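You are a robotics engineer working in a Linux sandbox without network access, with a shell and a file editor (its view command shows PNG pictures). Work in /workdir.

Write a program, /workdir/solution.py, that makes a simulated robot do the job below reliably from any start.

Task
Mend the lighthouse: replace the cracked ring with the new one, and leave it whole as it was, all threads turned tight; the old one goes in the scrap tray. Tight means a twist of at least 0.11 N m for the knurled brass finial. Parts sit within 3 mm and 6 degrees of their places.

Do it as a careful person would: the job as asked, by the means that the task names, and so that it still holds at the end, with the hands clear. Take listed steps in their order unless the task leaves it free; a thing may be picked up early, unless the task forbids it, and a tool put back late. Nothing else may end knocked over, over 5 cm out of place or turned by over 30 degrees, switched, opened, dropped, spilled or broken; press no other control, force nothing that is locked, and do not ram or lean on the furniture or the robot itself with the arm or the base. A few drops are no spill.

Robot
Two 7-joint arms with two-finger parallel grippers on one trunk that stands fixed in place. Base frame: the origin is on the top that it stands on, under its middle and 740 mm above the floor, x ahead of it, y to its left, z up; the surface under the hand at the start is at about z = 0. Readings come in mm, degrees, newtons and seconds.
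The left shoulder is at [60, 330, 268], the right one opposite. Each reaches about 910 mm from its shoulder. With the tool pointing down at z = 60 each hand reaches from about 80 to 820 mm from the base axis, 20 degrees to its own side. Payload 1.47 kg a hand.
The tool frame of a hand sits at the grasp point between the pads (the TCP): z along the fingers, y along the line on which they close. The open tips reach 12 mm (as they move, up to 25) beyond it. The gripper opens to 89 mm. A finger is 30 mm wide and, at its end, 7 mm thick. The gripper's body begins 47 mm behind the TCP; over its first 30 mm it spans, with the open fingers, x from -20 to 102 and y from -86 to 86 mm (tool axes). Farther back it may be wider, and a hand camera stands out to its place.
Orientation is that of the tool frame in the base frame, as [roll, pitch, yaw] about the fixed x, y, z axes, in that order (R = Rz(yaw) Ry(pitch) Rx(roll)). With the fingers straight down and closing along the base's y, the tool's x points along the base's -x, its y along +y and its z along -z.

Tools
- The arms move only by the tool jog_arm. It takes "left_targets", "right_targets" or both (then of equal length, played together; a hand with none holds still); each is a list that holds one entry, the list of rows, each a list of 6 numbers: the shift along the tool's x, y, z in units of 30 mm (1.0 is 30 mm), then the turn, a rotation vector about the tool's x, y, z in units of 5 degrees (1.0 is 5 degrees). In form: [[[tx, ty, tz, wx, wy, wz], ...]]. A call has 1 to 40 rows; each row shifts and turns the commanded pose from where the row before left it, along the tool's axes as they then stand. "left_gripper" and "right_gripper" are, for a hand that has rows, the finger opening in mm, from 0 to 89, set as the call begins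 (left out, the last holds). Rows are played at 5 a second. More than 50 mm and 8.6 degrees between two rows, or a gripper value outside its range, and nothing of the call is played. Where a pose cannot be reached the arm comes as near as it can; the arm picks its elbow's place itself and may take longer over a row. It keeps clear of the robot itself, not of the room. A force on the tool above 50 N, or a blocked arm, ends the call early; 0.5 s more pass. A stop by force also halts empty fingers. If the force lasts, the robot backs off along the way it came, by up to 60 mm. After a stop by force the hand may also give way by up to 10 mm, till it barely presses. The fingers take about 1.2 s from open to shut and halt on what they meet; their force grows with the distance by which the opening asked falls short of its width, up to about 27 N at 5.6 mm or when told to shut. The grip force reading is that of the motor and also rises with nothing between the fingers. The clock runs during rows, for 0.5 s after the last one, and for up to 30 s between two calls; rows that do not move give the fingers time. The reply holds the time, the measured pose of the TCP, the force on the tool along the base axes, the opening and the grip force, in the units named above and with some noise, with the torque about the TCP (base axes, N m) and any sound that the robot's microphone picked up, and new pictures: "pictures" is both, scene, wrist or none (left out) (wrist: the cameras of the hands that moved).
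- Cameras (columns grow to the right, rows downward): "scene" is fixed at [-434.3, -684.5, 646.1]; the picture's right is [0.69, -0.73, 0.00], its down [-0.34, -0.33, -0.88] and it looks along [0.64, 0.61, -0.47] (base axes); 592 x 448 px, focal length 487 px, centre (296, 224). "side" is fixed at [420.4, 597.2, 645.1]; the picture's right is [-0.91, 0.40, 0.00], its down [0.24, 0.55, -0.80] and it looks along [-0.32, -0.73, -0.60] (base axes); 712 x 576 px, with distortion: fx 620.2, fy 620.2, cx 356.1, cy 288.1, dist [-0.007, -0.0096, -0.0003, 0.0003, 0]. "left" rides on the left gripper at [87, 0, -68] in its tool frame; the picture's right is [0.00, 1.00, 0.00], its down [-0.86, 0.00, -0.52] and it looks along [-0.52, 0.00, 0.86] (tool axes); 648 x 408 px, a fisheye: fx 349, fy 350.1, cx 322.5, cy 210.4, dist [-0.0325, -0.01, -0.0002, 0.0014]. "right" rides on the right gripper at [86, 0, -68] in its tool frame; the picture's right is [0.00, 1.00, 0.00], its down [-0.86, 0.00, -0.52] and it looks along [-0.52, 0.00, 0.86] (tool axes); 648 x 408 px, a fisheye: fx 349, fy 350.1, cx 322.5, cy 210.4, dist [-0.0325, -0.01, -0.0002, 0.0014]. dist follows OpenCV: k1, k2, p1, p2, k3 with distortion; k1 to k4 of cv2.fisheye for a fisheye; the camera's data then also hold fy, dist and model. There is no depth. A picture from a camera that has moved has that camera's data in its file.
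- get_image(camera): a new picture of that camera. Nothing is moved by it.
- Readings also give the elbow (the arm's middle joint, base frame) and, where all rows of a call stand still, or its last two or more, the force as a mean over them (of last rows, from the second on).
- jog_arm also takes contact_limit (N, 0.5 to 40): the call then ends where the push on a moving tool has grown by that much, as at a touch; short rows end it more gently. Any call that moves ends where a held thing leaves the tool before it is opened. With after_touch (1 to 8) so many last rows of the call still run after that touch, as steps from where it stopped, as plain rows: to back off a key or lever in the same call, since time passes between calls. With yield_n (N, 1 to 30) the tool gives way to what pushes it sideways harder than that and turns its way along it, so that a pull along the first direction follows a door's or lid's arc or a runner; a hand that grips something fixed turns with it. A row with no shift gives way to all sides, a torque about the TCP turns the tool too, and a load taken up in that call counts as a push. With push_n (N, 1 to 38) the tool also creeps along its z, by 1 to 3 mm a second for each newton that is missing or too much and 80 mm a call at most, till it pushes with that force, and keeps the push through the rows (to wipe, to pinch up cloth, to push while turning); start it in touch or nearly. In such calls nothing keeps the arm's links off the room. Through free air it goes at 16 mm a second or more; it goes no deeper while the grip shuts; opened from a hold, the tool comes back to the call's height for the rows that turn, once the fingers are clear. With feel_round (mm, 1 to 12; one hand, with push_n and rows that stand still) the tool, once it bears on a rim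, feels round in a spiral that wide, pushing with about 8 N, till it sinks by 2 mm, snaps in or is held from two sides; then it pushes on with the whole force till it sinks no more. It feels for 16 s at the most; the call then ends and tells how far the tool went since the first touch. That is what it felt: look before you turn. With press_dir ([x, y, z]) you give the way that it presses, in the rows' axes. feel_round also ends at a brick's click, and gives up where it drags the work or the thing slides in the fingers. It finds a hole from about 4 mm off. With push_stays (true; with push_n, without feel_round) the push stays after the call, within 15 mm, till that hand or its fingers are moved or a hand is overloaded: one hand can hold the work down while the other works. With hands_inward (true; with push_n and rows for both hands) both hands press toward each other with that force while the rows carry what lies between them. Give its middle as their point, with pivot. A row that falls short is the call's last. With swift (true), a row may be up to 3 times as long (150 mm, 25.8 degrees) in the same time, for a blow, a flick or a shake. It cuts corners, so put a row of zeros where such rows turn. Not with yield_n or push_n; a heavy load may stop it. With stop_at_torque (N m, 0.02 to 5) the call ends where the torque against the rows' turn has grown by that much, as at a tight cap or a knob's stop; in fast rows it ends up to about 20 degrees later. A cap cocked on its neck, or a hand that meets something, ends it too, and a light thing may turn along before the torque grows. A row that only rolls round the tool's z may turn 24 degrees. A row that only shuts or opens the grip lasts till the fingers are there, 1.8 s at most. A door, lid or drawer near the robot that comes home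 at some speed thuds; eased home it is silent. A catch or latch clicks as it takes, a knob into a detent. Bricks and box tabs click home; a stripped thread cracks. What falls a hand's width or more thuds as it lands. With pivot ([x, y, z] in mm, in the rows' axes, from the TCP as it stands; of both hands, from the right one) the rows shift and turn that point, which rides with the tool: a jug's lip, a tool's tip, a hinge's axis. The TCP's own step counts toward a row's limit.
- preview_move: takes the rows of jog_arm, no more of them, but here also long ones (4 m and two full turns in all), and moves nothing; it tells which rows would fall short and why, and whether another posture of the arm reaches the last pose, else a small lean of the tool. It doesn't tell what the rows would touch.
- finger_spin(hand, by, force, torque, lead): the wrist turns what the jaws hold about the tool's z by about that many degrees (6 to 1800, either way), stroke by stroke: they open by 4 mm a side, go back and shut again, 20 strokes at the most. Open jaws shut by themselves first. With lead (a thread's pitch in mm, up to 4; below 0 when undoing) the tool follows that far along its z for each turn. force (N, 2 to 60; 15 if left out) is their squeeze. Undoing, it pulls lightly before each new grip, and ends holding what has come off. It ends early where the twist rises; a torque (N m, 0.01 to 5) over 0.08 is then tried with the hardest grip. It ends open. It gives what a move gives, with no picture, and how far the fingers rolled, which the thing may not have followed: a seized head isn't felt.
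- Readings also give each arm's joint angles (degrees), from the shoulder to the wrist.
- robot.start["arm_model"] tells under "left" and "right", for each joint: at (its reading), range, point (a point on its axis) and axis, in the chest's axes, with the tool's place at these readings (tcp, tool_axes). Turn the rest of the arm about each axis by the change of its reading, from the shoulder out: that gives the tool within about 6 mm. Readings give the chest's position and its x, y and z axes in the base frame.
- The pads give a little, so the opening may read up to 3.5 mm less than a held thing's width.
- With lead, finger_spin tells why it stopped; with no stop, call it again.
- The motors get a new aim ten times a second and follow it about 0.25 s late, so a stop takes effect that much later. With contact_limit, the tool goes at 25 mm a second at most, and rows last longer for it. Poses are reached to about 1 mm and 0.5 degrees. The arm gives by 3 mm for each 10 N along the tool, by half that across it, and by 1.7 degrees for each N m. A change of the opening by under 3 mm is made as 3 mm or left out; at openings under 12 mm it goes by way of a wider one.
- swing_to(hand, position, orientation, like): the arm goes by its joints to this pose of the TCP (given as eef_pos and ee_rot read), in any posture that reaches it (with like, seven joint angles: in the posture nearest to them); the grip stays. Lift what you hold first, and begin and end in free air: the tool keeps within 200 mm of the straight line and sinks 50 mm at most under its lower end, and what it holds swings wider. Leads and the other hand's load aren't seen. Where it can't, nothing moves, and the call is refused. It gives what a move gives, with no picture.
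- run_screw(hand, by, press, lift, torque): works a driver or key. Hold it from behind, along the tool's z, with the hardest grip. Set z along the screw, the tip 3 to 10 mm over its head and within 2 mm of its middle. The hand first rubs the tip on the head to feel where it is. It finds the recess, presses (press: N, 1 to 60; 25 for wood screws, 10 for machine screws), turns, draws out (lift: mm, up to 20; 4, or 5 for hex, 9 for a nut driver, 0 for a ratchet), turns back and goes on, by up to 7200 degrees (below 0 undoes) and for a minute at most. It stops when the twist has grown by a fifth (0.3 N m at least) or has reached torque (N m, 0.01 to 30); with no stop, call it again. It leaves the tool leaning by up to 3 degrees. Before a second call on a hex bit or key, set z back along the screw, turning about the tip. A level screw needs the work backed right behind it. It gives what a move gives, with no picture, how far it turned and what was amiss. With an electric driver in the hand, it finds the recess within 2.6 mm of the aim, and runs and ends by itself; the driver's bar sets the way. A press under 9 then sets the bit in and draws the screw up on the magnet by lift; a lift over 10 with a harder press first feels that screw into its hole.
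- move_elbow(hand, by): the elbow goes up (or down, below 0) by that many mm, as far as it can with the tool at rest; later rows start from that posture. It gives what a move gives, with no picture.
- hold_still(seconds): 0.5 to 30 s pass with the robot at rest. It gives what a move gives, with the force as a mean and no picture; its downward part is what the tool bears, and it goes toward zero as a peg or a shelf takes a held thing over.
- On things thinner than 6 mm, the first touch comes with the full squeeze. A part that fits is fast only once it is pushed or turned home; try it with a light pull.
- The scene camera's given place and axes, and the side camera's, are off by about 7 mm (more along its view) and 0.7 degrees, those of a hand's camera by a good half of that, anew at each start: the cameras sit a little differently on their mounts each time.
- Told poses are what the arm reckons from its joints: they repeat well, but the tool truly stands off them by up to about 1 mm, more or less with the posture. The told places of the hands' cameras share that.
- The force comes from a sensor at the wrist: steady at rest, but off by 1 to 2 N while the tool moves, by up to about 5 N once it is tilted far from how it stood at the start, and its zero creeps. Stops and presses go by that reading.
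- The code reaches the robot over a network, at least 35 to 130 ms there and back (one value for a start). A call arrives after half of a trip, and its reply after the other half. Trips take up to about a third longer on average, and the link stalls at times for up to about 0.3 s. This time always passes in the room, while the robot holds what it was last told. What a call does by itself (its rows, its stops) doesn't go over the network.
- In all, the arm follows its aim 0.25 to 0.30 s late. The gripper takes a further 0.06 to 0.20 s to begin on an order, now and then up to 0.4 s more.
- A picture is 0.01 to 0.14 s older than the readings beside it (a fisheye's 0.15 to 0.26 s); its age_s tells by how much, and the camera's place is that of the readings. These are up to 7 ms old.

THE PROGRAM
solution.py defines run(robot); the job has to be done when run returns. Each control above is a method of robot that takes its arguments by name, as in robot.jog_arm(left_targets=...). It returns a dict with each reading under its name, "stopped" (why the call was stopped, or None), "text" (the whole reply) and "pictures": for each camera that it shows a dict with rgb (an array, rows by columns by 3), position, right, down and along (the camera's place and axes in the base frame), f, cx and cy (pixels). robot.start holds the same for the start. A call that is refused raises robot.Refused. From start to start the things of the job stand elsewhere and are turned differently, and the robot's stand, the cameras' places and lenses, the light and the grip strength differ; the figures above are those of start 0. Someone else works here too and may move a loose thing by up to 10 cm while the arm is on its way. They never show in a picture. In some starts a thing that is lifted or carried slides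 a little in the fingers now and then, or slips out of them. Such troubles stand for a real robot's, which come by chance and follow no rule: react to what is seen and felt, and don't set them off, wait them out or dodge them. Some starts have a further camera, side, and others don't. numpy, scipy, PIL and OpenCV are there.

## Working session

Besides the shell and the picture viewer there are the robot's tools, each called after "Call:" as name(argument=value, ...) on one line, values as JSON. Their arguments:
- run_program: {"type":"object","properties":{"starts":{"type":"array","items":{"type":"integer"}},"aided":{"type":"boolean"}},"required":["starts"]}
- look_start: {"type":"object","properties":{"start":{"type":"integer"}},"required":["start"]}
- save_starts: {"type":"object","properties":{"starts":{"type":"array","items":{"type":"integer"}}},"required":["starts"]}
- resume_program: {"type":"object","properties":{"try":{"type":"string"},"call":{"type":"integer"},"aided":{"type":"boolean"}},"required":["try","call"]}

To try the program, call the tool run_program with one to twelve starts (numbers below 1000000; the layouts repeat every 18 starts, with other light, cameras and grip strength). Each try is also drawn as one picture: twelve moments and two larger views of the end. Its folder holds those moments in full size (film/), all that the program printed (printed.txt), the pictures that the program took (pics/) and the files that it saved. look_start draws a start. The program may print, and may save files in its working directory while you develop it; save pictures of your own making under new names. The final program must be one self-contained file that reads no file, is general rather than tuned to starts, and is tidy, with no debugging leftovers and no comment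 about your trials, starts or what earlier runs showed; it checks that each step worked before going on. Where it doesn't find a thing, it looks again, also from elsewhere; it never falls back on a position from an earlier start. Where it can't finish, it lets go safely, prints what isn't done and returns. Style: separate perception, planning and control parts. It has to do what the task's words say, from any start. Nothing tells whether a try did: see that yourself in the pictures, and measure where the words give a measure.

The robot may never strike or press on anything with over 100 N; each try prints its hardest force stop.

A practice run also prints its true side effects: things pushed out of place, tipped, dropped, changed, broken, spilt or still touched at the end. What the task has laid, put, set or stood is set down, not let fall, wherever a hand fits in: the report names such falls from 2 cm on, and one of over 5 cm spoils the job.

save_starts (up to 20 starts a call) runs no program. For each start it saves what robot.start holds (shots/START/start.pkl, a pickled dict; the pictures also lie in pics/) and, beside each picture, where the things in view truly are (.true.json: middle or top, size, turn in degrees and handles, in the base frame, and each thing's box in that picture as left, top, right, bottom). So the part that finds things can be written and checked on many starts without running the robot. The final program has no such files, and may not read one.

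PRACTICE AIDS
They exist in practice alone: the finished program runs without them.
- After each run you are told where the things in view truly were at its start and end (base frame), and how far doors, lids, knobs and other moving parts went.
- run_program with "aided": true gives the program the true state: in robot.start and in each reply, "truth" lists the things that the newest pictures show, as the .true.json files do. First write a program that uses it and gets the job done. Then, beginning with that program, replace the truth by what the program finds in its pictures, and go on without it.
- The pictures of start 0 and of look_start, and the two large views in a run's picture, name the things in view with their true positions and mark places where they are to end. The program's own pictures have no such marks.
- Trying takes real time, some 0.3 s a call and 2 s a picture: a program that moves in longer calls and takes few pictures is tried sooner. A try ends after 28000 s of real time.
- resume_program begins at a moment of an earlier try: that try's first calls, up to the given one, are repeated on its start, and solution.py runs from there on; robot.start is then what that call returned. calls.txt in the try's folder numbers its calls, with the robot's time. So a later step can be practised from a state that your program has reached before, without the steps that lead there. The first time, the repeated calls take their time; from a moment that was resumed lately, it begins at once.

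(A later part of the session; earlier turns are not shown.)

```bash
cd /workdir && cat src/c_see.py
```

```text
# ======================================================================================
# Perception
# ======================================================================================

class Camera:
    """A hand's camera: its lens, and its place on the tool as corrected by calibration."""

    def __init__(self, picture, origin, frame):
        self.focal = np.array([picture['f'], picture.get('fy', picture['f'])])
        self.centre = np.array([picture['cx'], picture['cy']])
        self.dist = np.array(picture.get('dist', np.zeros(4)))
        self.told_place = (np.array(picture['position']) - origin) @ frame
        self.told_axes = np.array([picture[k] for k in ('right', 'down', 'along')]) @ frame
        self.correct(np.zeros(8))
        self.calibrated = False
        self.tint = None      # of the table, in this camera's pictures

    def correct(self, error):
        """Shift along and turn about the camera's axes, then the whole tool's lean off its readings."""
        self.place = self.told_place + error[:3] @ self.told_axes
        self.axes = Rotation.from_rotvec(error[3:6], degrees=True).as_matrix() @ self.told_axes
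        self.lean = Rotation.from_rotvec([*error[6:8], 0], degrees=True).as_matrix()

    def project(self, points):
        """Pixels of points that are given in the tool frame."""
        q = (points - self.place) @ self.axes.T
        off = np.maximum(np.linalg.norm(q[..., :2], axis=-1, keepdims=True), 1e-9)
        angle = np.minimum(np.arctan2(off, q[..., 2:]), 1.45)
        bent = angle * np.polyval(np.r_[self.dist[3::-1], 1], angle ** 2)
        return self.centre + self.focal * q[..., :2] * bent / off


def ramp(x, low, high):
    return np.clip((x - low) / (high - low), 0, 1)


def sample(image, uv):
    """Values of an image at pixel places of any shape; zero outside it."""
    flat = np.nan_to_num(uv, nan=-9).astype(np.float32).reshape(-1, uv.shape[-2], 2)
    values = cv2.remap(image, flat, None, cv2.INTER_LINEAR)
    return values.reshape(uv.shape[:-1] + image.shape[2:])


class View:
    """A picture taken from a known pose of the tool. Colours are relative to the table's."""

    def __init__(self, rgb, camera, origin, frame, opening):
        self.rgb, self.camera, self.origin, self.told_frame = rgb, camera, origin, frame
        self.clear = self._past_fingers(opening)
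        self.white = self._table_colour()
        self._masks = {}

    @property
    def frame(self):
        return self.camera.lean @ self.told_frame

    @property
    def position(self):
        return self.origin + self.frame @ self.camera.place

    def project(self, points):
        return self.camera.project((points - self.origin) @ self.frame)

    def hide(self, shape, origin, frame):
        """Leave out the part of the picture that this thing covers."""
        hull = cv2.convexHull(np.int32(self.project(origin + shape.body() @ frame.T)))
        cv2.fillConvexPoly(self.clear, hull, 0)
        cv2.polylines(self.clear, [hull], True, 0, 7)

    def _past_fingers(self, opening):
        """One where the picture shows the room, zero on the fingers and the lens's rim."""
        rows, columns = np.indices(self.rgb.shape[:2])
        cx, cy = self.camera.centre
        clear = np.float32(np.hypot(columns - cx, rows - cy) < 0.98 * self.camera.focal[0])
        for piece in finger_pieces(opening):
            cv2.fillConvexPoly(clear, cv2.convexHull(np.int32(self.camera.project(piece))), 0)
        return clear

    def _table_colour(self):
        """The commonest colour in the table's plane, in front of the robot and under a hand at work."""
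        x, y = np.meshgrid(np.arange(-40, 620, 8.0), np.arange(-620, 620, 8.0))
        points = np.stack([x, y, 0 * x], -1)
        likely = np.exp(-((x - 210) / 170) ** 2 - (y / 260) ** 2) \
            + ramp(self.origin[2], 260, 200) * np.exp(-((x - self.origin[0]) ** 2 + (y - self.origin[1]) ** 2) / 120 ** 2)
        uv = self.project(points)
        seen = sample(self.clear, uv) > 0.99
        if seen.sum() < 50:
            return np.float32(np.median(self.rgb.reshape(-1, 3), 0))
        colours = np.log(np.maximum(sample(self.rgb, uv)[seen], 1.0))
        level = colours.mean(1)
        tint = colours - level[:, None]
        weight = (likely * unit(self.position - points)[..., 2] ** 2)[seen] * (level > np.log(80))
        if self.camera.tint is not None:
            weight *= np.exp(-((tint - self.camera.tint) ** 2).sum(1) / 0.05 ** 2)
        traits = np.column_stack([level / 0.15, tint / 0.025])
        seeds = traits[np.argsort(-weight)[:len(traits) // 2][::max(1, len(traits) // 60)]]
        for _ in range(3):
            votes = weight * np.exp(-0.5 * ((seeds[:, None] - traits) ** 2).sum(-1)) + 1e-30
            seeds = votes @ traits / votes.sum(1, keepdims=True)
        best = votes[np.argmax(votes.sum(1))]
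        if self.camera.tint is None:
            self.camera.tint = best @ tint / best.sum()
        return np.float32(np.exp(best @ colours / best.sum()))

    def colours(self, blur=0.6):
        return cv2.GaussianBlur(self.rgb / self.white, (0, 0), blur)

    def edges_of(self, shape):
        """The image in which this shape's edges are sharpest."""
        colours = self.colours()
        return colours - colours.mean(2, keepdims=True) if shape.framed else colours

    def mask(self, colour):
        """How much each pixel looks like this colour, from 0 to 1."""
        if colour not in self._masks:
            r, g, b = cv2.split(np.log(self.colours(0.8) + 0.04))
            warm, cool, level = r - g, b - g, (r + g + b) / 3
            rule = {
                'red': lambda: ramp(warm, 0.17, 0.37) * ramp(cool / np.maximum(warm, 0.1), -0.9, -0.5),
                'yellow': lambda: ramp(-cool, 0.17, 0.37) * ramp(warm + cool, 0.15, -0.05)
                * ramp(warm, -0.2, -0.1),
                'green': lambda: ramp(-warm, 0.12, 0.26) * ramp(cool, 0.22, 0.1),
                'blue': lambda: ramp(cool - warm, 0.28, 0.5) * ramp(cool, 0.08, 0.18),
                'dark': lambda: ramp(level, -0.5, -0.9) * ramp(np.hypot(warm, cool - 0.1), 0.36, 0.26),
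                'grey': lambda: ramp(level, 0.0, -0.18) * ramp(cool - warm, 0.08, 0.18)
                * ramp(cool - warm, 0.6, 0.45) * ramp(cool, 0.02, 0.07),
            }[colour]
            self._masks[colour] = (rule() * self.clear).astype(np.float32)
        return self._masks[colour]

    def table(self):
        """One on the bare table: smooth patches that have its colour."""
        if 'table' not in self._masks:
            log = np.log(self.colours(1.5) + 0.04)
            level = log.mean(2)
            tint = np.linalg.norm(log - level[..., None], axis=2)
            steep = np.hypot(cv2.Sobel(log, -1, 1, 0), cv2.Sobel(log, -1, 0, 1)).max(2) / 8
            plain = (steep < 0.014) & (tint < 0.08) & (abs(level) < 0.45) & (self.clear > 0)
            plain = cv2.morphologyEx(np.uint8(plain), cv2.MORPH_OPEN, np.ones((5, 5), np.uint8))
            count, patch = cv2.connectedComponents(plain, connectivity=4)
            size = np.bincount(patch.ravel(), minlength=count)
            typical = np.bincount(patch.ravel(), ((tint < 0.03) & (abs(level) < 0.2)).ravel(), count)
            good = (size > 2500) & (typical > 0.3 * size)
            good[0] = False
            self._masks['table'] = cv2.dilate(np.float32(good[patch]), np.ones((3, 3), np.uint8))
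        return self._masks['table']


@dataclass
class Trace:
    """Points of a thing's outline in its own frame, and where a picture shows them."""
    view: View
    points: np.ndarray
    normals: np.ndarray       # outward, in the picture
    found: np.ndarray = None

    def offsets(self, origin, frame):
        uv = self.view.project(origin + self.points @ frame.T)
        return np.sum((uv - self.found) * self.normals, 1)


def closed_curve(view, points, origin, frame):
    uv = view.project(origin + points @ frame.T)
    normals = unit(np.roll(uv, -1, 0) - np.roll(uv, 1, 0))[:, ::-1] * [1, -1]
    return points, normals * np.sign(np.sum((uv - uv.mean(0)) * normals))


def silhouette(view, body, origin, frame, count=72):
    """Evenly spaced points on the silhouette of a convex body, given by its corner points."""
    rays = origin + body @ frame.T - view.position
    rays = rays @ frame_along(unit(rays.mean(0)))
    flat = rays[:, :2] / rays[:, 2:]
    hull = cv2.convexHull(np.float32(flat * 1000), returnPoints=False).ravel()
    hull = np.r_[hull, hull[0]]
    along = np.r_[0, np.cumsum(np.linalg.norm(np.diff(flat[hull], axis=0), axis=1))]
    steps = np.linspace(0, along[-1], count, endpoint=False)
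    points = np.column_stack([np.interp(steps, along, body[hull, k]) for k in range(3)])
    return closed_curve(view, points, origin, frame)


def outline(view, shape, origin, frame, marks=False):
    """The silhouette of a round thing, and with marks the circles on its top, where in view."""
    curves = [silhouette(view, shape.body(), origin, frame)]
    if marks and unit(view.position - origin - shape.height * frame[:, 2]) @ frame[:, 2] > 0.5:
        curves += [closed_curve(view, circle(r, z, 24 if r < 5 else 36), origin, frame)
                   for r, z in shape.marks]
    points, normals = (np.vstack(part) for part in zip(*curves))
    uv = view.project(origin + points @ frame.T)
    seen = sample(view.clear, uv[:, None] + normals[:, None] * [[-3], [3]]).min(1) > 0.99
    return Trace(view, points[seen], normals[seen])


def snap(trace, image, origin, frame, reach):
    """Find the strongest edge across each point: a fall in a mask, any step in colours."""
    if not len(trace.points):
        return replace(trace, found=np.zeros((0, 2)))
    uv = trace.view.project(origin + trace.points @ frame.T)
    steps = np.arange(-reach - 1.25, reach + 1.26, 0.25)
    line = sample(image, uv[:, None] + trace.normals[:, None] * steps[:, None])
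    fall = line[:, :-8] - line[:, 8:]
    fall, least = (fall, 0.15) if image.ndim == 2 else (np.linalg.norm(fall, axis=2), 0.04)
    peak, rows = np.argmax(fall, 1), np.arange(len(uv))
    good = (peak > 0) & (peak < fall.shape[1] - 1) & (fall[rows, peak] > least)
    near = np.clip(fall - 0.8 * fall[rows, peak][:, None], 0, None) * (
        abs(np.arange(fall.shape[1]) - peak[:, None]) <= 5) + 1e-9
    shift = near @ steps[4:-4] / near.sum(1)
    return Trace(trace.view, trace.points[good], trace.normals[good],
                 (uv + trace.normals * shift[:, None])[good])


def contrast(trace, colour, origins, frame, depth):
    """For each origin: how well the colour lies inside the outline and not outside it."""
    if len(trace.points) < 12:
        return np.zeros(len(origins))
    mask = cv2.GaussianBlur(trace.view.mask(colour), (0, 0), depth / 2.5)
    uv = trace.view.project(origins[:, None] + trace.points @ frame.T)
    step = sample(mask, uv - depth * trace.normals) - sample(mask, uv + depth * trace.normals)
    return np.clip(step, -0.2, 1).sum(1) / max(len(trace.points), 40)


def refine(views, shape, pose_of, guess, slack, marks=True):
    """Fit the numbers from which pose_of makes (origin, frame) to the outline in the views.

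    slack tells how far each number may well lie from the guess.
    """
    x = np.array(guess, float)
    for reach, fine in ((5, False), (2.5, True), (1.5, True)):
        pose = pose_of(x)
        traces = [snap(outline(v, shape, *pose, marks=fine and marks),
                       v.edges_of(shape) if fine else v.mask(shape.colour), *pose, reach) for v in views]

        def misfit(y):
            pose = pose_of(y)
            return np.concatenate([t.offsets(*pose) for t in traces] + [(y - guess) / slack])

        x = least_squares(misfit, x, loss='cauchy', f_scale=0.7 if fine else 1.5, max_nfev=25).x
    return x


def agreement(view, shape, origin, frame):
    """How well a thing at this pose explains the picture, from 0 to 1."""
    trace = outline(view, shape, origin, frame)
    return float(contrast(trace, shape.colour, origin[None], frame, 3.0)[0])


def cover(view, shape, place):
    """The share of an upright thing's picture that has its colour."""
    inside = np.zeros(view.clear.shape, np.float32)
    cv2.fillConvexPoly(inside, cv2.convexHull(np.int32(view.project(place + shape.body()))), 1)
    return float(np.sum(inside * view.mask(shape.colour)) / max(np.sum(inside * view.clear), 200))


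def square(reach, step):
    line = np.arange(-reach, reach + step / 2, step)
    x, y = np.meshgrid(line, line)
    return np.column_stack([x.ravel(), y.ravel(), 0 * x.ravel()])


@dataclass(frozen=True)
class Sighting:
    place: np.ndarray         # middle of the underside
    yaw: float                # of an oblong thing
    score: float


def fit_upright(view, shape, near, reach=16.0):
    """Find an upright thing that stands at a known height, within reach of where it is expected."""
    oblong = any(shape.flats)
    origins = near + square(reach, max(2.0, reach / 12))
    coarse = []
    for yaw in range(0, 180, 8) if oblong else [0]:
        score = contrast(outline(view, shape, near, turned(yaw)), shape.colour, origins, turned(yaw), 4.0)
        coarse.append((score.max(), *origins[np.argmax(score), :2], yaw))
    x = refine([view], shape, lambda x: (at(x, near[2]), turned(x[2])), max(coarse)[1:],
               np.array([10, 10, 10 if oblong else 0.01]))
    place = at(x, near[2])
    return Sighting(place, x[2], agreement(view, shape, place, turned(x[2])))


def fit_on_rod(view, shape, foot, lowest):
    """Find how high a part sits on the rod."""
    level = np.eye(3)
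    origins = np.array([at(foot, z) for z in np.arange(lowest - 4, ROD_TOP + 2, 1.0)])
    score = [contrast(outline(view, shape, origin, level), shape.colour, origin[None], level, 3.0)[0]
             for origin in origins]
    place = refine([view], shape, lambda x: (x, level), origins[np.argmax(score)], np.array([0.1, 0.1, 5]))
    return Sighting(place, 0.0, agreement(view, shape, place, level))


PLAN_STEP = 4.0
PLAN = np.stack(np.meshgrid(np.arange(-100, 760, PLAN_STEP), np.arange(-800, 800, PLAN_STEP), 0.0,
                            indexing='ij'), -1)[:, :, 0]


def from_above(view, image, z=0.0):
    """An image of this view, laid out as a plan of the level z."""
    return sample(image, view.project(PLAN + z * UP))


def band_mean(plan, inner, outer):
    """Mean of a plan between two radii round each of its points."""
    n = int(outer / PLAN_STEP)
    radius = PLAN_STEP * np.hypot(*np.mgrid[-n:n + 1, -n:n + 1])
    band = np.float32((radius >= inner) & (radius <= outer))
    return cv2.filter2D(plan, -1, band / band.sum(), borderType=cv2.BORDER_CONSTANT)


def search(view, shape, count=3):
    """Likely places of a thing on the table: its colour and outline, with bare table round it."""
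    r = shape.radius
    colour = from_above(view, view.mask(shape.colour), shape.height / 2)
    inside = band_mean(colour, shape.bare, max(0.7 * r, 1.2 * shape.bare))
    alone = 1 - band_mean(colour, r + 22, r + 40)
    on_table = ramp(band_mean(from_above(view, view.table()), r + 15, r + 70), 0.1, 0.4)
    promise = inside * alone * on_table
    sightings = []
    while len(sightings) < count and promise.max() > 0.15:
        cell = np.unravel_index(np.argmax(promise), promise.shape)
        seen = fit_upright(view, shape, PLAN[cell], reach=max(12, r / 2))
        sightings.append(replace(seen, score=seen.score * on_table[cell]))
        promise[np.linalg.norm(PLAN - PLAN[cell], axis=2) < r + 20] = 0
    return sightings


def window_votes(view, place):
    """For each whole degree of a quarter turn: how well a ring's windows fit there."""
    angle, z = np.meshgrid(np.arange(360.0), WINDOW_HEIGHTS)
    radius = np.interp(z, *np.transpose(RING.shape.profile)[::-1]) + 0.7
    points = place + heading(angle) * radius[..., None] + z[..., None] * UP
    uv = view.project(points)
    facing = np.sum(unit(heading(angle) + 0.13 * UP) * unit(view.position - points), -1)
    weight = (ramp(facing, 0.25, 0.5) * (sample(view.clear, uv) > 0.99)).mean(0)
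    colours = np.log(sample(view.colours(), uv) + 0.04)
    red, level = (colours[..., 0] - colours[..., 1]).mean(0), colours.mean(2).min(0)

    def mean(values, first, last):
        return np.mean([np.roll(values, -k) for k in range(first, last + 1)], 0)

    inside = mean(red, -9, 9)
    gain = np.minimum(mean(red, -17, -11), mean(red, 11, 17)) - inside
    glazed = 0.25 + 0.75 * ramp(mean(level, -4, 4), -0.5, -1.1)
    return (np.clip(gain, 0, None) * glazed * mean(weight, -12, 12)).reshape(4, 90).sum(0)


def window_yaw(votes):
    """The yaw that the votes favour, or None where they are too weak."""
    peak = int(np.argmax(votes))
    if votes[peak] < 0.04:
        return None
    off = wrap(np.arange(90) - peak, 90)
    weight = np.clip(votes - 0.5 * votes[peak], 0, None) * (abs(off) < 12)
    return float(peak + weight @ off / weight.sum())


class TableMap:
    """Where bare table has been seen."""

    def __init__(self):
        self.bare = np.zeros(PLAN.shape[:2], np.float32)

    def add(self, view):
        steep = unit(view.position - PLAN)[..., 2] > 0.6
        self.bare = np.maximum(self.bare, from_above(view, view.table()) * steep)

    def room(self, known):
        """A plan of the distance to the nearest large unknown area; known lists (place, radius)."""
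        unknown = self.bare < 0.5
        for place, radius in known:
            unknown &= np.linalg.norm(PLAN[..., :2] - place[:2], axis=2) > radius
        unknown = cv2.morphologyEx(np.uint8(unknown), cv2.MORPH_OPEN, np.ones((7, 7), np.uint8))
        return cv2.distanceTransform(1 - unknown, cv2.DIST_L2, 3) * PLAN_STEP


def read_plan(plan, points):
    cells = np.int32(np.round((points[..., :2] - PLAN[0, 0, :2]) / PLAN_STEP))
    cells = np.clip(cells, 0, np.array(plan.shape) - 1)
    return plan[cells[..., 0], cells[..., 1]]


def calibrate(views, near, stack):
    """Correct a camera's mount from its views of the lighthouse; returns the rod's foot.

    stack lists the parts on the rod that help, being nearer to the camera than the rock.
    """
    camera, level = views[0].camera, np.eye(3)
    traces = []
    for view in views:
        start = fit_upright(view, SEA, near, reach=30).place
        place = refine([view], SEA, lambda x: (x, level), start, np.array([10, 10, 20.0]))
        if agreement(view, SEA, place, level) > 0.3:
            traces.append((snap(outline(view, SEA, place, level), view.colours(), place, level, 1.5), 0))
    if len(traces) < 3:
        raise Trouble('the rock shows in too few pictures to calibrate the camera')
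    expected = np.r_[np.zeros(8), near[:2]]
    slack = np.array([8, 8, 20, 0.8, 0.8, 0.8, 0.3, 0.3, 50, 50])
    x = expected
    for _ in range(3):
        def misfit(y):
            camera.correct(y[:8])
            return np.concatenate([t.offsets(at(y[8:], z), level) for t, z in traces] + [(y - expected) / slack])

        x = least_squares(misfit, x, loss='soft_l1', f_scale=0.3).x
        scatter = np.median(abs(misfit(x)))
        traces = [(snap(outline(view, shape, at(x[8:], z), level), view.edges_of(shape), at(x[8:], z), level, 2), z)
                  for view in views for shape, z in [(SEA, 0)] + [(k.shape, k.seat) for k in stack]]
    if scatter > 0.6:
        camera.correct(np.zeros(8))
        raise Trouble('the pictures of the rock disagree')
    camera.calibrated = True
    return at(x[8:], 0)


def fit_held(view, shape, last):
    """The hold that a picture of the held part shows, and the agreement there."""
    sight = unit((last.offset - shape.height / 2 * UP - view.camera.place) * [1, 0, 1])
    ways = np.array([np.cross([0, 1, 0], sight), [0, 1, 0], sight])

    def hold_of(x):
        return Hold(last.offset + x[:3] @ ways, last.tilt + x[3])

    def pose_of(x):
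        return hold_of(x).pose(view.origin, view.frame)

    shifts = square(12, 1.0)[:, [0, 2, 1]]
    coarse = []
    for lean in (0, -8, 8, -16, 16):
        origin, frame = pose_of(np.array([0, 0, 0, lean]))
        score = contrast(outline(view, shape, origin, frame), shape.colour,
                         origin + shifts @ ways @ view.frame.T, frame, 4.0)
        score -= 0.004 * (abs(shifts[:, 0]) + abs(lean)) + 10 / shape.radius ** 2 * abs(shifts[:, 2]) \
            + 0.3 * ramp((shifts @ ways)[:, 2], -1.5, -6)
        coarse.append((score.max(), *shifts[np.argmax(score)], lean))
    x = refine([view], shape, pose_of, max(coarse)[1:], np.array([3, 1, (shape.radius / 22) ** 3, 3]))
    return hold_of(x), agreement(view, shape, *pose_of(x))


def shows_something(view, place, radius):
    """Whether any of the job's things shows on the table round this place."""
    points = np.stack([place + circle(r, 8) for r in np.arange(5, radius, 5)])
    uv = view.project(points)
    coloured = sum(view.mask(colour) for colour in ('red', 'yellow', 'green', 'blue', 'grey', 'dark'))
    return np.mean(sample(coloured * view.clear, uv) > 0.7) > 0.03
```

```bash
cd /workdir && cat src/d_plan.py
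```

```text
# ======================================================================================
# Planning
# ======================================================================================

LOW_WAY, HIGH_WAY, REST_HEIGHT = 225.0, 345.0, 400.0    # heights of the TCP on its way
MOST_ROLL = 145.0                                       # of the wrist, either way
MOST_REACH = 730.0                                      # from the shoulder to the wrist


@dataclass(eq=False)
class Thing:
    """What is known of a thing: where is 'rod', 'table', 'tray', 'hand' or 'lost'."""
    name: str
    shape: Shape
    where: str = 'lost'
    place: np.ndarray = None  # middle of its underside, as last known
    yaw: float = 0.0          # of a part: how far it is turned from the way it belongs
    kind: Kind = None
    relays: int = 0           # how often it has been set down only to be taken anew


def new_part(name, kind, where):
    return Thing(name, kind.shape, where, kind=kind)


class Scene:
    """The things of the job and the table round them."""

    def __init__(self):
        self.rock, self.tray = Thing('lighthouse', SEA), Thing('scrap tray', TRAY)
        self.old, self.new = new_part('cracked ring', RING, 'rod'), new_part('new ring', RING, 'lost')
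        self.upper = [new_part(name, kind, 'rod') for name, kind in
                      (('gallery', GALLERY), ('lantern', LANTERN), ('roof', ROOF), ('finial', FINIAL))]
        self.finial = self.upper[-1]
        self.parts = [self.old, self.new] + self.upper
        self.table = TableMap()
        self.shunned = []     # spots that turned out to be taken

    def seat(self, part):
        return at(self.rock.place, part.kind.seat)

    def place_of(self, part):
        return self.seat(part) if part.where == 'rod' else part.place

    def stack(self):
        return [part for part in self.parts if part.where == 'rod']

    def blocks(self, without=()):
        blocks = ROBOT_BLOCKS + self.shunned
        if self.rock.place is not None and self.rock not in without:
            top = max([RING.seat] + [p.kind.seat + p.shape.height for p in self.stack()])
            blocks = blocks + [Block(self.rock.place, radius, height)
                               for radius, height in (*ROCK_STEPS, (33, top), (14, ROD_TOP))]
        if self.tray.where == 'table' and self.tray not in without:
            blocks = blocks + [Block(self.tray.place, 8, TRAY.height, TRAY.flats, self.tray.yaw)]
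        return blocks + [Block(p.place, p.shape.radius, p.shape.height) for p in self.parts
                         if p.where in ('table', 'tray') and p not in without]

    def room(self):
        """A plan of the distance to what has not been seen as table or as a known thing."""
        return self.table.room([(b.place, b.radius + np.hypot(*b.flats) + 35) for b in self.blocks()])


def hidden(eye, place):
    """Whether the robot's own trunk stands between a camera and a place."""
    line = np.linspace(eye, place + 15 * UP, 24)
    return min(block.distance(line).min() for block in ROBOT_BLOCKS) < 8


def farthest(z):
    """How far from its shoulder a wrist reaches at this height."""
    return np.sqrt(MOST_REACH ** 2 - (z - 170) ** 2)


def raised(shoulder, stance, z, reach):
    """The stance lifted to a height and drawn in, so that the wrist stays within reach."""
    stance = stance.at_height(max(z, stance.point[2]))
    beyond = gap(stance.wrist, shoulder) - min(reach, farthest(stance.wrist[2]))
    return stance.shifted(-max(beyond, 0) * heading(azimuth(stance.wrist - shoulder)))


def parallax(place, eye, other_eye):
    """The angle between two lines of sight to a place."""
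    return np.degrees(np.arccos(min(unit(eye - place) @ unit(other_eye - place), 1.0)))


def way(shoulder, stances, step, turn):
    """Stances at short intervals along a way through these, swinging round the shoulder."""
    ends = np.array([[azimuth(s.point - shoulder), gap(s.point, shoulder), s.point[2], s.az, s.tilt]
                     for s in stances])
    steps = []
    for first, last in zip(ends, ends[1:]):
        change = last - first
        length = np.linalg.norm([np.radians(change[0]) * max(first[1], last[1]), *change[1:3]])
        count = int(np.ceil(max(length / step, np.hypot(*change[3:]) / turn)))
        steps += [Stance(shoulder + radius * heading(bearing) + z * UP, az, tilt)
                  for bearing, radius, z, az, tilt in np.linspace(first, last, count + 1)[1:]]
    return steps or list(stances[-1:])


class Chain:
    """The links of an arm. It follows its tool by the least motion of the joints, so its elbow can be foreseen."""

    def __init__(self, model, chest):
        self.zero, self.limits = np.array(model['at']), np.transpose(model['range'])
        self.points, self.axes = chest + model['point'], unit(np.array(model['axis']))
        self.tcp, self.tool = chest + model['tcp'], np.transpose(model['tool_axes'])

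    def pose(self, joints):
        """A point on each joint's axis, those axes, and the origin and axes of the tool."""
        own_turns = Rotation.from_rotvec(self.axes * (joints - self.zero)[:, None], degrees=True).as_matrix()
        turn, shift, points, axes = np.eye(3), np.zeros(3), [], []
        for own, point, axis in zip(own_turns, self.points, self.axes):
            points.append(turn @ point + shift)
            axes.append(turn @ axis)
            turn = turn @ own
            shift = points[-1] - turn @ point
        return np.array(points), np.array(axes), turn @ self.tcp + shift, turn @ self.tool

    def follow(self, joints, stances):
        """For each stance in turn: the joints, the elbow and how far the tool stays off."""
        track = []
        points, axes, origin, frame = self.pose(joints)
        for stance in stances:
            for _ in range(2):
                rates = np.vstack([np.cross(axes, origin - points).T / 1000, axes.T])
                due = np.r_[(stance.point - origin) / 1000, Rotation.from_matrix(stance.frame @ frame.T).as_rotvec()]
                step = rates.T @ np.linalg.solve(rates @ rates.T + 1e-5 * np.eye(6), due)
                joints = np.clip(joints + np.degrees(step), *self.limits)
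                points, axes, origin, frame = self.pose(joints)
            track.append((joints, points[3], np.linalg.norm(stance.point - origin)))
        return [np.array(column) for column in zip(*track)]


@dataclass(frozen=True, eq=False)
class Visit:
    """How a hand goes in to a place: from ready, in free air, to goal, where it may roll by sweep."""
    arm: object
    place: np.ndarray
    ready: Stance
    goal: Stance
    hold: Hold = None
    sweep: float = 0.0
    cost: float = 0.0

    @property
    def eye(self):
        """Where the camera is while the hand stands ready."""
        return self.ready.point + self.ready.frame @ self.arm.camera.place

    def stances(self):
        rolled = [replace(self.goal, az=self.goal.az + self.sweep * share) for share in (0.5, 1)]
        return [self.ready, self.goal] + (rolled if self.sweep else [])


def make_visit(arm, place, where, hold, az, sweep=0.0):
    """Onto the rod the hand goes straight down, onto the table along its fingers."""
    goal = hold.stance(place, az)
    back = (ROD_TOP + 24 - place[2]) * UP if where == 'rod' else -105 * goal.frame[:, 2]
    return Visit(arm, place, goal.shifted(back), goal, hold, sweep)


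class Planner:
    """Chooses the arm, the way round of its hand and the spots where parts are parked."""

    def __init__(self, scene, arms, can_do):
        """can_do tells whether an arm reaches all through a visit."""
        self.scene, self.arms, self.can_do = scene, arms, can_do
        self.failed = []      # visits that went wrong, to be done in another way if there is one

    def blocks(self, arm, without=()):
        """What this arm keeps clear of: the scene, and the other hand at rest."""
        rests = [self.resting(other) for other in self.arms if other is not arm]
        return self.scene.blocks(without) + [Block(s.point + 20 * heading(s.az) - 25 * UP, 100, 300) for s in rests]

    # ---- costs

    @staticmethod
    def stretch(arm, wrists):
        """How awkward these places of its wrist are for the arm."""
        reach, across = (np.linalg.norm((wrists - arm.shoulder * [1, side, 1])[..., :2], axis=-1) for side in (1, -1))
        cost = ((reach - 400) / 250) ** 2 + 2 * ramp(reach, 260, 160) \
            + 1.5 * ramp(across, 300, 235) + 18 * ramp(across, 235, 195)
        return np.where(reach > farthest(wrists[..., 2]), np.inf, cost)

    def strain(self, arm, stance):
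        roll = abs(stance.az - arm.bearing(stance.point))
        return np.inf if roll > MOST_ROLL else 0.6 * (roll / 90) ** 2 + self.stretch(arm, stance.wrist)

    @staticmethod
    def crowding(stance, cloud, blocks, room):
        """How near the hand comes to known things, and how much of it hangs low over unknown ones."""
        points = stance.point + cloud @ stance.frame.T
        clearance = min(block.distance(points).min() for block in blocks)
        unknown = ramp(read_plan(room, points), 40, 0) * (points[:, 2] < HIGH_WAY - 55)
        return np.inf if clearance < 0 else 5 * ramp(clearance, 35, 0) ** 2 + 12 * unknown.mean()

    def posture_cost(self, visit):
        """How near the joints come to their ends, and how far the elbow strays behind or beside the robot.

        No camera watches the room there, and a wall may be close.
        """
        arm = visit.arm
        route = self.route(arm, visit.ready)
        coming = way(arm.shoulder, [arm.stance] + route, 50, 12)
        joints, elbows, misses = arm.chain.follow(arm.joints, coming + way(arm.shoulder, visit.stances(), 50, 12))
        outside = np.maximum((np.vstack([arm.elbow, elbows]) - arm.shoulder) * [-1, np.sign(arm.shoulder[1]), 0], 0)
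        stray = np.interp(np.linalg.norm(outside, axis=1), (130, 200, 260, 300), (0, 5, 6, 20))
        to_go = np.minimum(joints - arm.chain.limits[0], arm.chain.limits[1] - joints)[len(coming) // 2:].min()
        jerk = abs(np.diff(joints, axis=0)).max()
        return stray[len(coming):].max() + stray.max() - stray[0] \
            + 4 * ramp(to_go, 10, 0) + 2 * ramp(jerk, 25, 60) + 8 * ramp(misses.max(), 3, 12)

    def failures(self, visit):
        return sum(f.arm is visit.arm and gap(f.place, visit.place) < 25 and abs(f.goal.az - visit.goal.az) < 25
                   for f in self.failed)

    def priced(self, visits, opening, without, extra=lambda visit: 0.0):
        """The visits that seem possible, cheapest first."""
        cloud, room = hand_points(opening), self.scene.room()
        blocks = {arm: self.blocks(arm, without) for arm in self.arms}
        priced = []
        for visit in visits:
            arm = visit.arm
            cost = max(self.strain(arm, s) for s in visit.stances()) + 5 * self.failures(visit) ** 2 + extra(visit)
            if cost < np.inf:
                cost += max(self.crowding(s, cloud, blocks[arm], room) for s in visit.stances()) \
                    + 8 * hidden(visit.eye, visit.place)
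            if cost < np.inf:
                priced.append(replace(visit, cost=cost))
        return sorted(priced, key=lambda visit: visit.cost)

    @staticmethod
    def azimuths(arm, place, step=10):
        return arm.bearing(place) + np.arange(-140, 141, step)

    @staticmethod
    def changing_to(arm):
        return (0 if arm.camera.calibrated else 1.5) + (0.5 if arm.origin[2] > REST_HEIGHT - 20 else 0)

    def choose(self, options, most=np.inf):
        """The cheapest option that can be done, or None; an option is a list of visits and an extra cost."""
        postures, verdicts = {}, {}
        queue = sorted((extra + sum(v.cost for v in visits), k, False) for k, (visits, extra) in enumerate(options))
        while queue and queue[0][0] < most and len(verdicts) < 150:
            cost, k, appraised = heapq.heappop(queue)
            visits = options[k][0]
            if not all(verdicts.get(visit, True) for visit in visits):
                continue
            if not appraised:
                postures.update({visit: self.posture_cost(visit) for visit in visits if visit not in postures})
                heapq.heappush(queue, (cost + sum(postures[visit] for visit in visits), k, True))
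            elif all(verdicts.get(visit) or verdicts.setdefault(visit, self.can_do(visit)) for visit in visits):
                return options[k]
        return None

    def best(self, visits, most=np.inf):
        option = self.choose([([visit], self.changing_to(visit.arm)) for visit in visits], most)
        return option and option[0][0]

    # ---- visits to choose from

    def sweeps(self, arm, place, hold, sense):
        """Visits to the top of the rod in which the hand rolls as far as it may."""
        visits = [make_visit(arm, place, 'rod', hold, az, sense * sweep)
                  for sweep in (180, 130, 80) for az in self.azimuths(arm, place, 20) + sense * 10]
        return self.priced(visits, 40, [self.scene.rock], lambda visit: (180 - abs(visit.sweep)) / 30)

    def picks(self, arm, part, hold):
        place = self.scene.place_of(part)
        if part is self.scene.finial and part.where == 'rod':
            return self.sweeps(arm, place, hold, +1)
        visits = [make_visit(arm, place, part.where, hold, az) for az in self.azimuths(arm, place)]
        below = {'rod': self.scene.rock, 'tray': self.scene.tray}.get(part.where)
        return self.priced(visits, part.kind.width + part.kind.spare, [part, below])

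    def puts(self, arm, part, where, hold):
        """Visits that put a part on the rod or in the tray, whichever way round it comes to lie."""
        scene = self.scene
        if where == 'rod' and not hold.clears_rod(part.kind):
            return []
        if part is scene.finial:
            return self.sweeps(arm, scene.seat(part), hold, -1)
        place = scene.seat(part) if where == 'rod' else at(scene.tray.place, TRAY_FLOOR)
        visits = [make_visit(arm, place, where, hold, az) for az in self.azimuths(arm, place)]
        return self.priced(visits, part.kind.width + 12, [part, scene.rock if where == 'rod' else scene.tray])

    def fitting(self, puts, part, where, twist):
        """Those of the puts that leave the part the right way round; twist is its yaw less the hand's."""
        if where != 'rod' or part is self.scene.finial:
            return puts
        return [put for put in puts if abs(wrap(put.goal.az + twist, part.kind.period)) <= 5]

    def parking_spots(self, part, users):
        """Spots of bare table near the lighthouse that suit these arms, with their costs."""
        scene = self.scene
        spots = np.round(scene.rock.place) + square(400, 20.0)
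        room = read_plan(scene.room(), spots)
        apart = np.min([block.level_distance(spots) for block in scene.blocks([part])], 0)
        cost = np.linalg.norm(spots - scene.rock.place, axis=1) / 90 + 3 * ramp(apart, 115, 55) \
            + 3 * ramp(room, 150, 60) + 3 * ramp(spots[:, 0], 190, 90)
        for user in users:
            cost += 1.5 * self.stretch(user, spots + 330 * UP) \
                + 3 * ramp(np.linalg.norm(spots - user.shoulder, axis=1), 320, 240)
        cost[(room < 55) | (apart < 55) | (read_plan(band_mean(scene.table.bare, 0, 45), spots) < 0.97)] = np.inf
        chosen = []
        while len(chosen) < 10 and cost.min() < np.inf:
            spot = spots[np.argmin(cost)]
            chosen.append((spot, cost.min()))
            cost[np.linalg.norm(spots - spot, axis=1) < 35] = np.inf
        return chosen

    # ---- choices

    def pick(self, part, where):
        """How to take a part that is to go there, and whether it has to be set down and taken anew first."""
        usual = Hold.usual(part.kind)
        picks = {arm: self.picks(arm, part, usual) for arm in self.arms}
        any_picks = sum(picks.values(), [])
        if part.where != 'rod':
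            any_picks += [pick for arm in self.arms for lean in part.kind.leans
                          for pick in self.picks(arm, part, Hold.shallow(part.kind, lean))]
        options = [([pick], self.changing_to(pick.arm) + 60) for pick in any_picks]
        direct = []
        for arm in self.arms if where != 'table' else ():
            puts = self.puts(arm, part, where, usual)
            direct += [([pick, put], self.changing_to(arm)) for pick in picks[arm]
                       for put in self.fitting(puts, part, where, part.yaw - pick.goal.az)]
            options += [([pick, put], self.changing_to(pick.arm) + 4 + 12 * part.relays)
                        for pick in any_picks for put in puts[:4]]
        option = self.choose(direct + options)
        if option is None:
            raise Trouble(f'no hand can get at the {part.name}')
        return option[0][0], where != 'table' and not any(option is other for other in direct)

    def put(self, arm, part, where):
        """How to put the held part on the rod or in the tray, or None."""
        twist = part.yaw - arm.taken_at
        puts = self.fitting(self.puts(arm, part, where, arm.hold), part, where, twist)
        if where == 'rod' and part is not self.scene.finial:
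            puts = [replace(make_visit(arm, put.place, where, arm.hold,
                                       put.goal.az - wrap(put.goal.az + twist, part.kind.period)), cost=put.cost)
                    for put in puts]
        return self.best([put for put in puts if self.failures(put) < 2], 22 + 15 * part.relays)

    def park(self, arm, part, for_both=False):
        """How to stand the held part on the table, where this arm or both can take it again."""
        visits = [replace(make_visit(arm, spot, 'table', arm.hold, az), cost=cost)
                  for spot, cost in self.parking_spots(part, self.arms if for_both else [arm])
                  for az in self.azimuths(arm, spot, 20)]
        visit = self.best(self.priced(visits, part.kind.width + 16, [part], lambda visit: visit.cost))
        if visit is None:
            raise Trouble(f'there is no spot to set the {part.name} down')
        return visit

    def sweep(self, arms, sense):
        """How one of these arms rolls its hand round the finial's place."""
        place, hold = self.scene.seat(self.scene.finial), Hold.usual(FINIAL)
        visit = self.best([visit for arm in arms for visit in self.sweeps(arm, place, hold, sense)])
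        if visit is None:
            raise Trouble('no hand can turn above the lighthouse')
        return visit

    def lookout(self, arms, place, z, asides=(0, 60, 120, 180), eyes=()):
        """A stance from which the camera looks down at a place, from another side than these earlier eyes."""
        stances = [(arm, Stance(at(place, z) + aside * heading(az), az))
                   for arm in arms for az in self.azimuths(arm, place, 20) for aside in asides]
        visits = [Visit(arm, place, stance, stance) for arm, stance in stances]
        visits = [visit for visit in visits if all(parallax(place, visit.eye, eye) > 16 for eye in eyes)]
        return self.best(self.priced(visits, 89, (), lambda visit: gap(visit.goal.point, place) / 80))

    def resting(self, arm):
        """High up, ahead of the shoulder or as far outward as leaves room round the lighthouse."""
        for bearing in np.sign(arm.shoulder[1]) * np.array([5.0, 20.0, 35.0]):
            point = arm.shoulder + 340 * heading(bearing) + REST_HEIGHT * UP
            if self.scene.rock.place is None or gap(point, self.scene.rock.place) > 245:
                break
        return Stance(point, bearing)

    # ---- routes

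    def routes(self, arm, goal):
        """Ways to the goal: first those that keep clear of everything, from low to high, then the least tight."""
        start = arm.stance
        cloud = hand_points(arm.opening)
        if arm.part:
            origin, frame = arm.hold.pose(np.zeros(3), np.eye(3))
            cloud = np.vstack([cloud, origin + arm.part.shape.body()[::6] @ frame.T])
        blocks, room = self.blocks(arm), self.scene.room()

        def clearances(stances):
            points = np.vstack([s.point + cloud @ s.frame.T for s in stances])
            unknown = read_plan(room, points[points[:, 2] < TALLEST]).min(initial=99)
            return np.array([block.distance(points).min() for block in blocks] + [unknown - 1])

        wanted = np.append(np.minimum(clearances([start, goal]) - 3, 15)[:-1], 15)
        tight = []
        for level in (min(start.point[2], goal.point[2], LOW_WAY), 200, LOW_WAY, HIGH_WAY):
            for reach in (np.inf, 420):
                stances = [raised(arm.shoulder, end, level, reach) for end in (start, goal)]
                lack = (wanted - clearances(way(arm.shoulder, stances, 25, 15)))
                if lack.max() > 0:
                    tight.append((lack.max(), stances + [goal]))
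                else:
                    yield stances + [goal]
        yield from (stances for _, stances in sorted(tight, key=lambda entry: entry[0]))

    def route(self, arm, goal):
        return next(self.routes(arm, goal))
```

```bash
cd /workdir && cat src/e_arm.py
```

```text
# ======================================================================================
# Control: one arm
# ======================================================================================

STILL = [0.0] * 6
SIDE_STIFFNESS, PUSH_STIFFNESS = 6.7, 3.4     # of the arm, N per mm


class Arm:
    """Moves one arm, and keeps its readings and what it holds."""

    def __init__(self, robot, side):
        self.robot, self.side, self.shoulder = robot, side, SHOULDERS[side]
        self.reply = robot.start
        self.camera = Camera(robot.start['pictures'][side], self.origin, self.frame)
        self.chain = Chain(robot.start['arm_model'][side], np.array(robot.start['chest position']))
        self.part = self.hold = None
        self.relaying = False  # the part is to be set down and taken anew
        self.taken_at = 0.0   # the hand's azimuth when it took the part
        self.way_out = None   # the stance to back off to, while the hand is in among things
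        self.free_force = self._read('contact_force')

    # ---- readings

    def _read(self, name):
        return np.array(self.reply[f'{self.side}_{name}'], float)

    @property
    def origin(self):
        return self._read('eef_pos')

    @property
    def frame(self):
        return Rotation.from_euler('xyz', self._read('ee_rot'), degrees=True).as_matrix()

    @property
    def opening(self):
        return float(self._read('opening'))

    @property
    def joints(self):
        return self._read('joint angles')

    @property
    def elbow(self):
        return self._read('elbow')

    @property
    def push(self):
        """The force on the tool, less what it read in free air."""
        return self._read('contact_force') - self.free_force

    def bearing(self, point):
        return float(azimuth(point - self.shoulder))

    @property
    def stance(self):
        frame = self.frame
        az = azimuth(np.cross(UP, frame[:, 1]))
        about = self.bearing(self.origin) + self.joints[6] * np.sign(self.shoulder[1])
        tilt = np.degrees(np.arctan2(-frame[:, 2] @ heading(az), -frame[2, 2]))
        return Stance(self.origin, about + wrap(az - about), tilt)

    def grips(self, kind, slack=4.5):
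        """Whether the fingers press on such a part; slack is how much further they may have shut."""
        return -slack < self.opening - kind.width < 4.5 and self._read('finger_force') > 8

    def part_with(self, where):
        """Note where and which way round the held part leaves the hand; returns it."""
        part, self.part = self.part, None
        part.where, part.yaw = where, part.yaw + self.stance.az - self.taken_at
        part.place = at(self.hold.pose(self.origin, self.frame)[0], TRAY_FLOOR if where == 'tray' else 0)
        return part

    # ---- moves

    def _turn_to(self, stance):
        return float(np.degrees(Rotation.from_matrix(self.frame.T @ stance.frame).magnitude()))

    def _rows(self, stances):
        rows, origin, frame = [], self.origin, self.frame
        for stance in stances:
            turn = Rotation.from_matrix(frame.T @ stance.frame).as_rotvec(degrees=True)
            rows.append(np.r_[(stance.point - origin) @ frame / 30, turn / 5].tolist())
            origin, frame = stance.point, stance.frame
        return rows

    def _play(self, rows, opening=None, **stops):
        """Play rows; tells whether they were stopped."""
        if opening is not None:
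            stops[f'{self.side}_gripper'] = float(np.clip(opening, 0, 89))
        self.reply = self.robot.jog_arm(**{f'{self.side}_targets': [rows]}, **stops)
        if self.part and not self.grips(self.part.kind):
            self.relaying = True
            if not self.grips(self.part.kind, self.part.kind.width / 2):
                raise Trouble(f'the {self.part_with("lost").name} has left the fingers')
        return bool(self.reply['stopped'])

    def reaches(self, stances):
        rows = self._rows(way(self.shoulder, [self.stance] + stances, 70, 20))
        reply = self.robot.preview_move(**{f'{self.side}_targets': [rows[:40]]})
        return 'fall short' not in reply['text']

    def _follow(self, stances, step, opening=None, **stops):
        """Move through stances; tells whether a stop ended the move."""
        steps = [self.stance] * (self._turn_to(self.stance) > 2) + way(self.shoulder, [self.stance] + stances, step, 7.5)
        for k in range(0, len(steps), 38):
            if self._play(self._rows(steps[k:k + 38]) + [STILL] * 2 * (k + 38 >= len(steps)), opening, **stops):
                return True
        if np.linalg.norm(self.origin - stances[-1].point) > 6 or self._turn_to(stances[-1]) > 4:
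            raise Trouble(f'the {self.side} arm fell short')
        return False

    def go(self, stances, opening=None):
        """Move through free air."""
        if self._follow(stances, 30 if self.part else 40, opening):
            self.wait(1.0)
            raise Trouble(f'the {self.side} arm was stopped on its way')

    def feel(self, goal, step=5.0, limit=5.0):
        """Move slowly toward a stance; tells whether the tool touched something."""
        return self._follow([goal], step, contact_limit=limit)

    def trim(self, goal, within=0.7):
        """Make up for the small error with which the arm lands."""
        for _ in range(2):
            if np.linalg.norm(self.origin - goal.point) > within:
                self.go([goal])

    def relieve(self, keep=0.5):
        """Give way to the push on the tool, but for a light press downward."""
        self.wait()
        for _ in range(2):
            push = self.push
            shift = at(push / SIDE_STIFFNESS, max(push[2] - keep, 0) / PUSH_STIFFNESS)
            if np.linalg.norm(shift) < 0.25:
                break
            self._play([np.r_[np.clip(shift, -4, 4) @ self.frame / 30, 0, 0, 0].tolist()] + [STILL] * 2)

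    def slide(self, z, step, most=8.0):
        """Move straight up or down along the rod, giving way where it rubs; tells whether z was reached.

        Where the hand gets no further it tries again with more force, up to most.
        """
        limit = 3.5
        for _ in range(12):
            last = self.origin[2]
            if not self.feel(self.stance.at_height(z), step, limit):
                return True
            stuck = abs(self.origin[2] - last) < 1.0
            self.relieve()
            limit, step = limit + 2 * stuck, min(step, 2.5)
            if limit > most:
                break
        return False

    def lift_elbow(self):
        """The elbow drifts sideways as the hand moves about; this brings it back over the arm."""
        stance, bearing = self.stance, self.bearing(self.origin)
        aside = (self.elbow - self.shoulder) @ heading(bearing + 90)
        if abs(aside) > 35 and abs(stance.tilt) < 5 and abs(stance.az - bearing) < 45:
            self.reply = self.robot.move_elbow(hand=self.side, by=300)

    def roll(self, angle, rise=0.0, opening=None, step=20.5, **stops):
        """Set the fingers, then turn the hand about its own axis by this much azimuth while it rises."""
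        count = max(1, int(np.ceil(abs(angle) / step)))
        row = [0, 0, -rise / count / 30, 0, 0, -angle / count / 5]
        return self._play([STILL] * 2 * (opening is not None) + [row] * count + [STILL] * 2, opening, **stops)

    def set_fingers(self, opening):
        self._play([STILL] * 2, opening)

    def wait(self, seconds=0.5):
        self.reply = self.robot.hold_still(seconds=seconds)

    def look(self):
        """A picture with the arm at rest in free air."""
        self.wait()
        self.free_force = self._read('contact_force')
        rgb = self.robot.get_image(camera=self.side)['pictures'][self.side]['rgb']
        return View(np.asarray(rgb), self.camera, self.origin, self.frame, self.opening)
```

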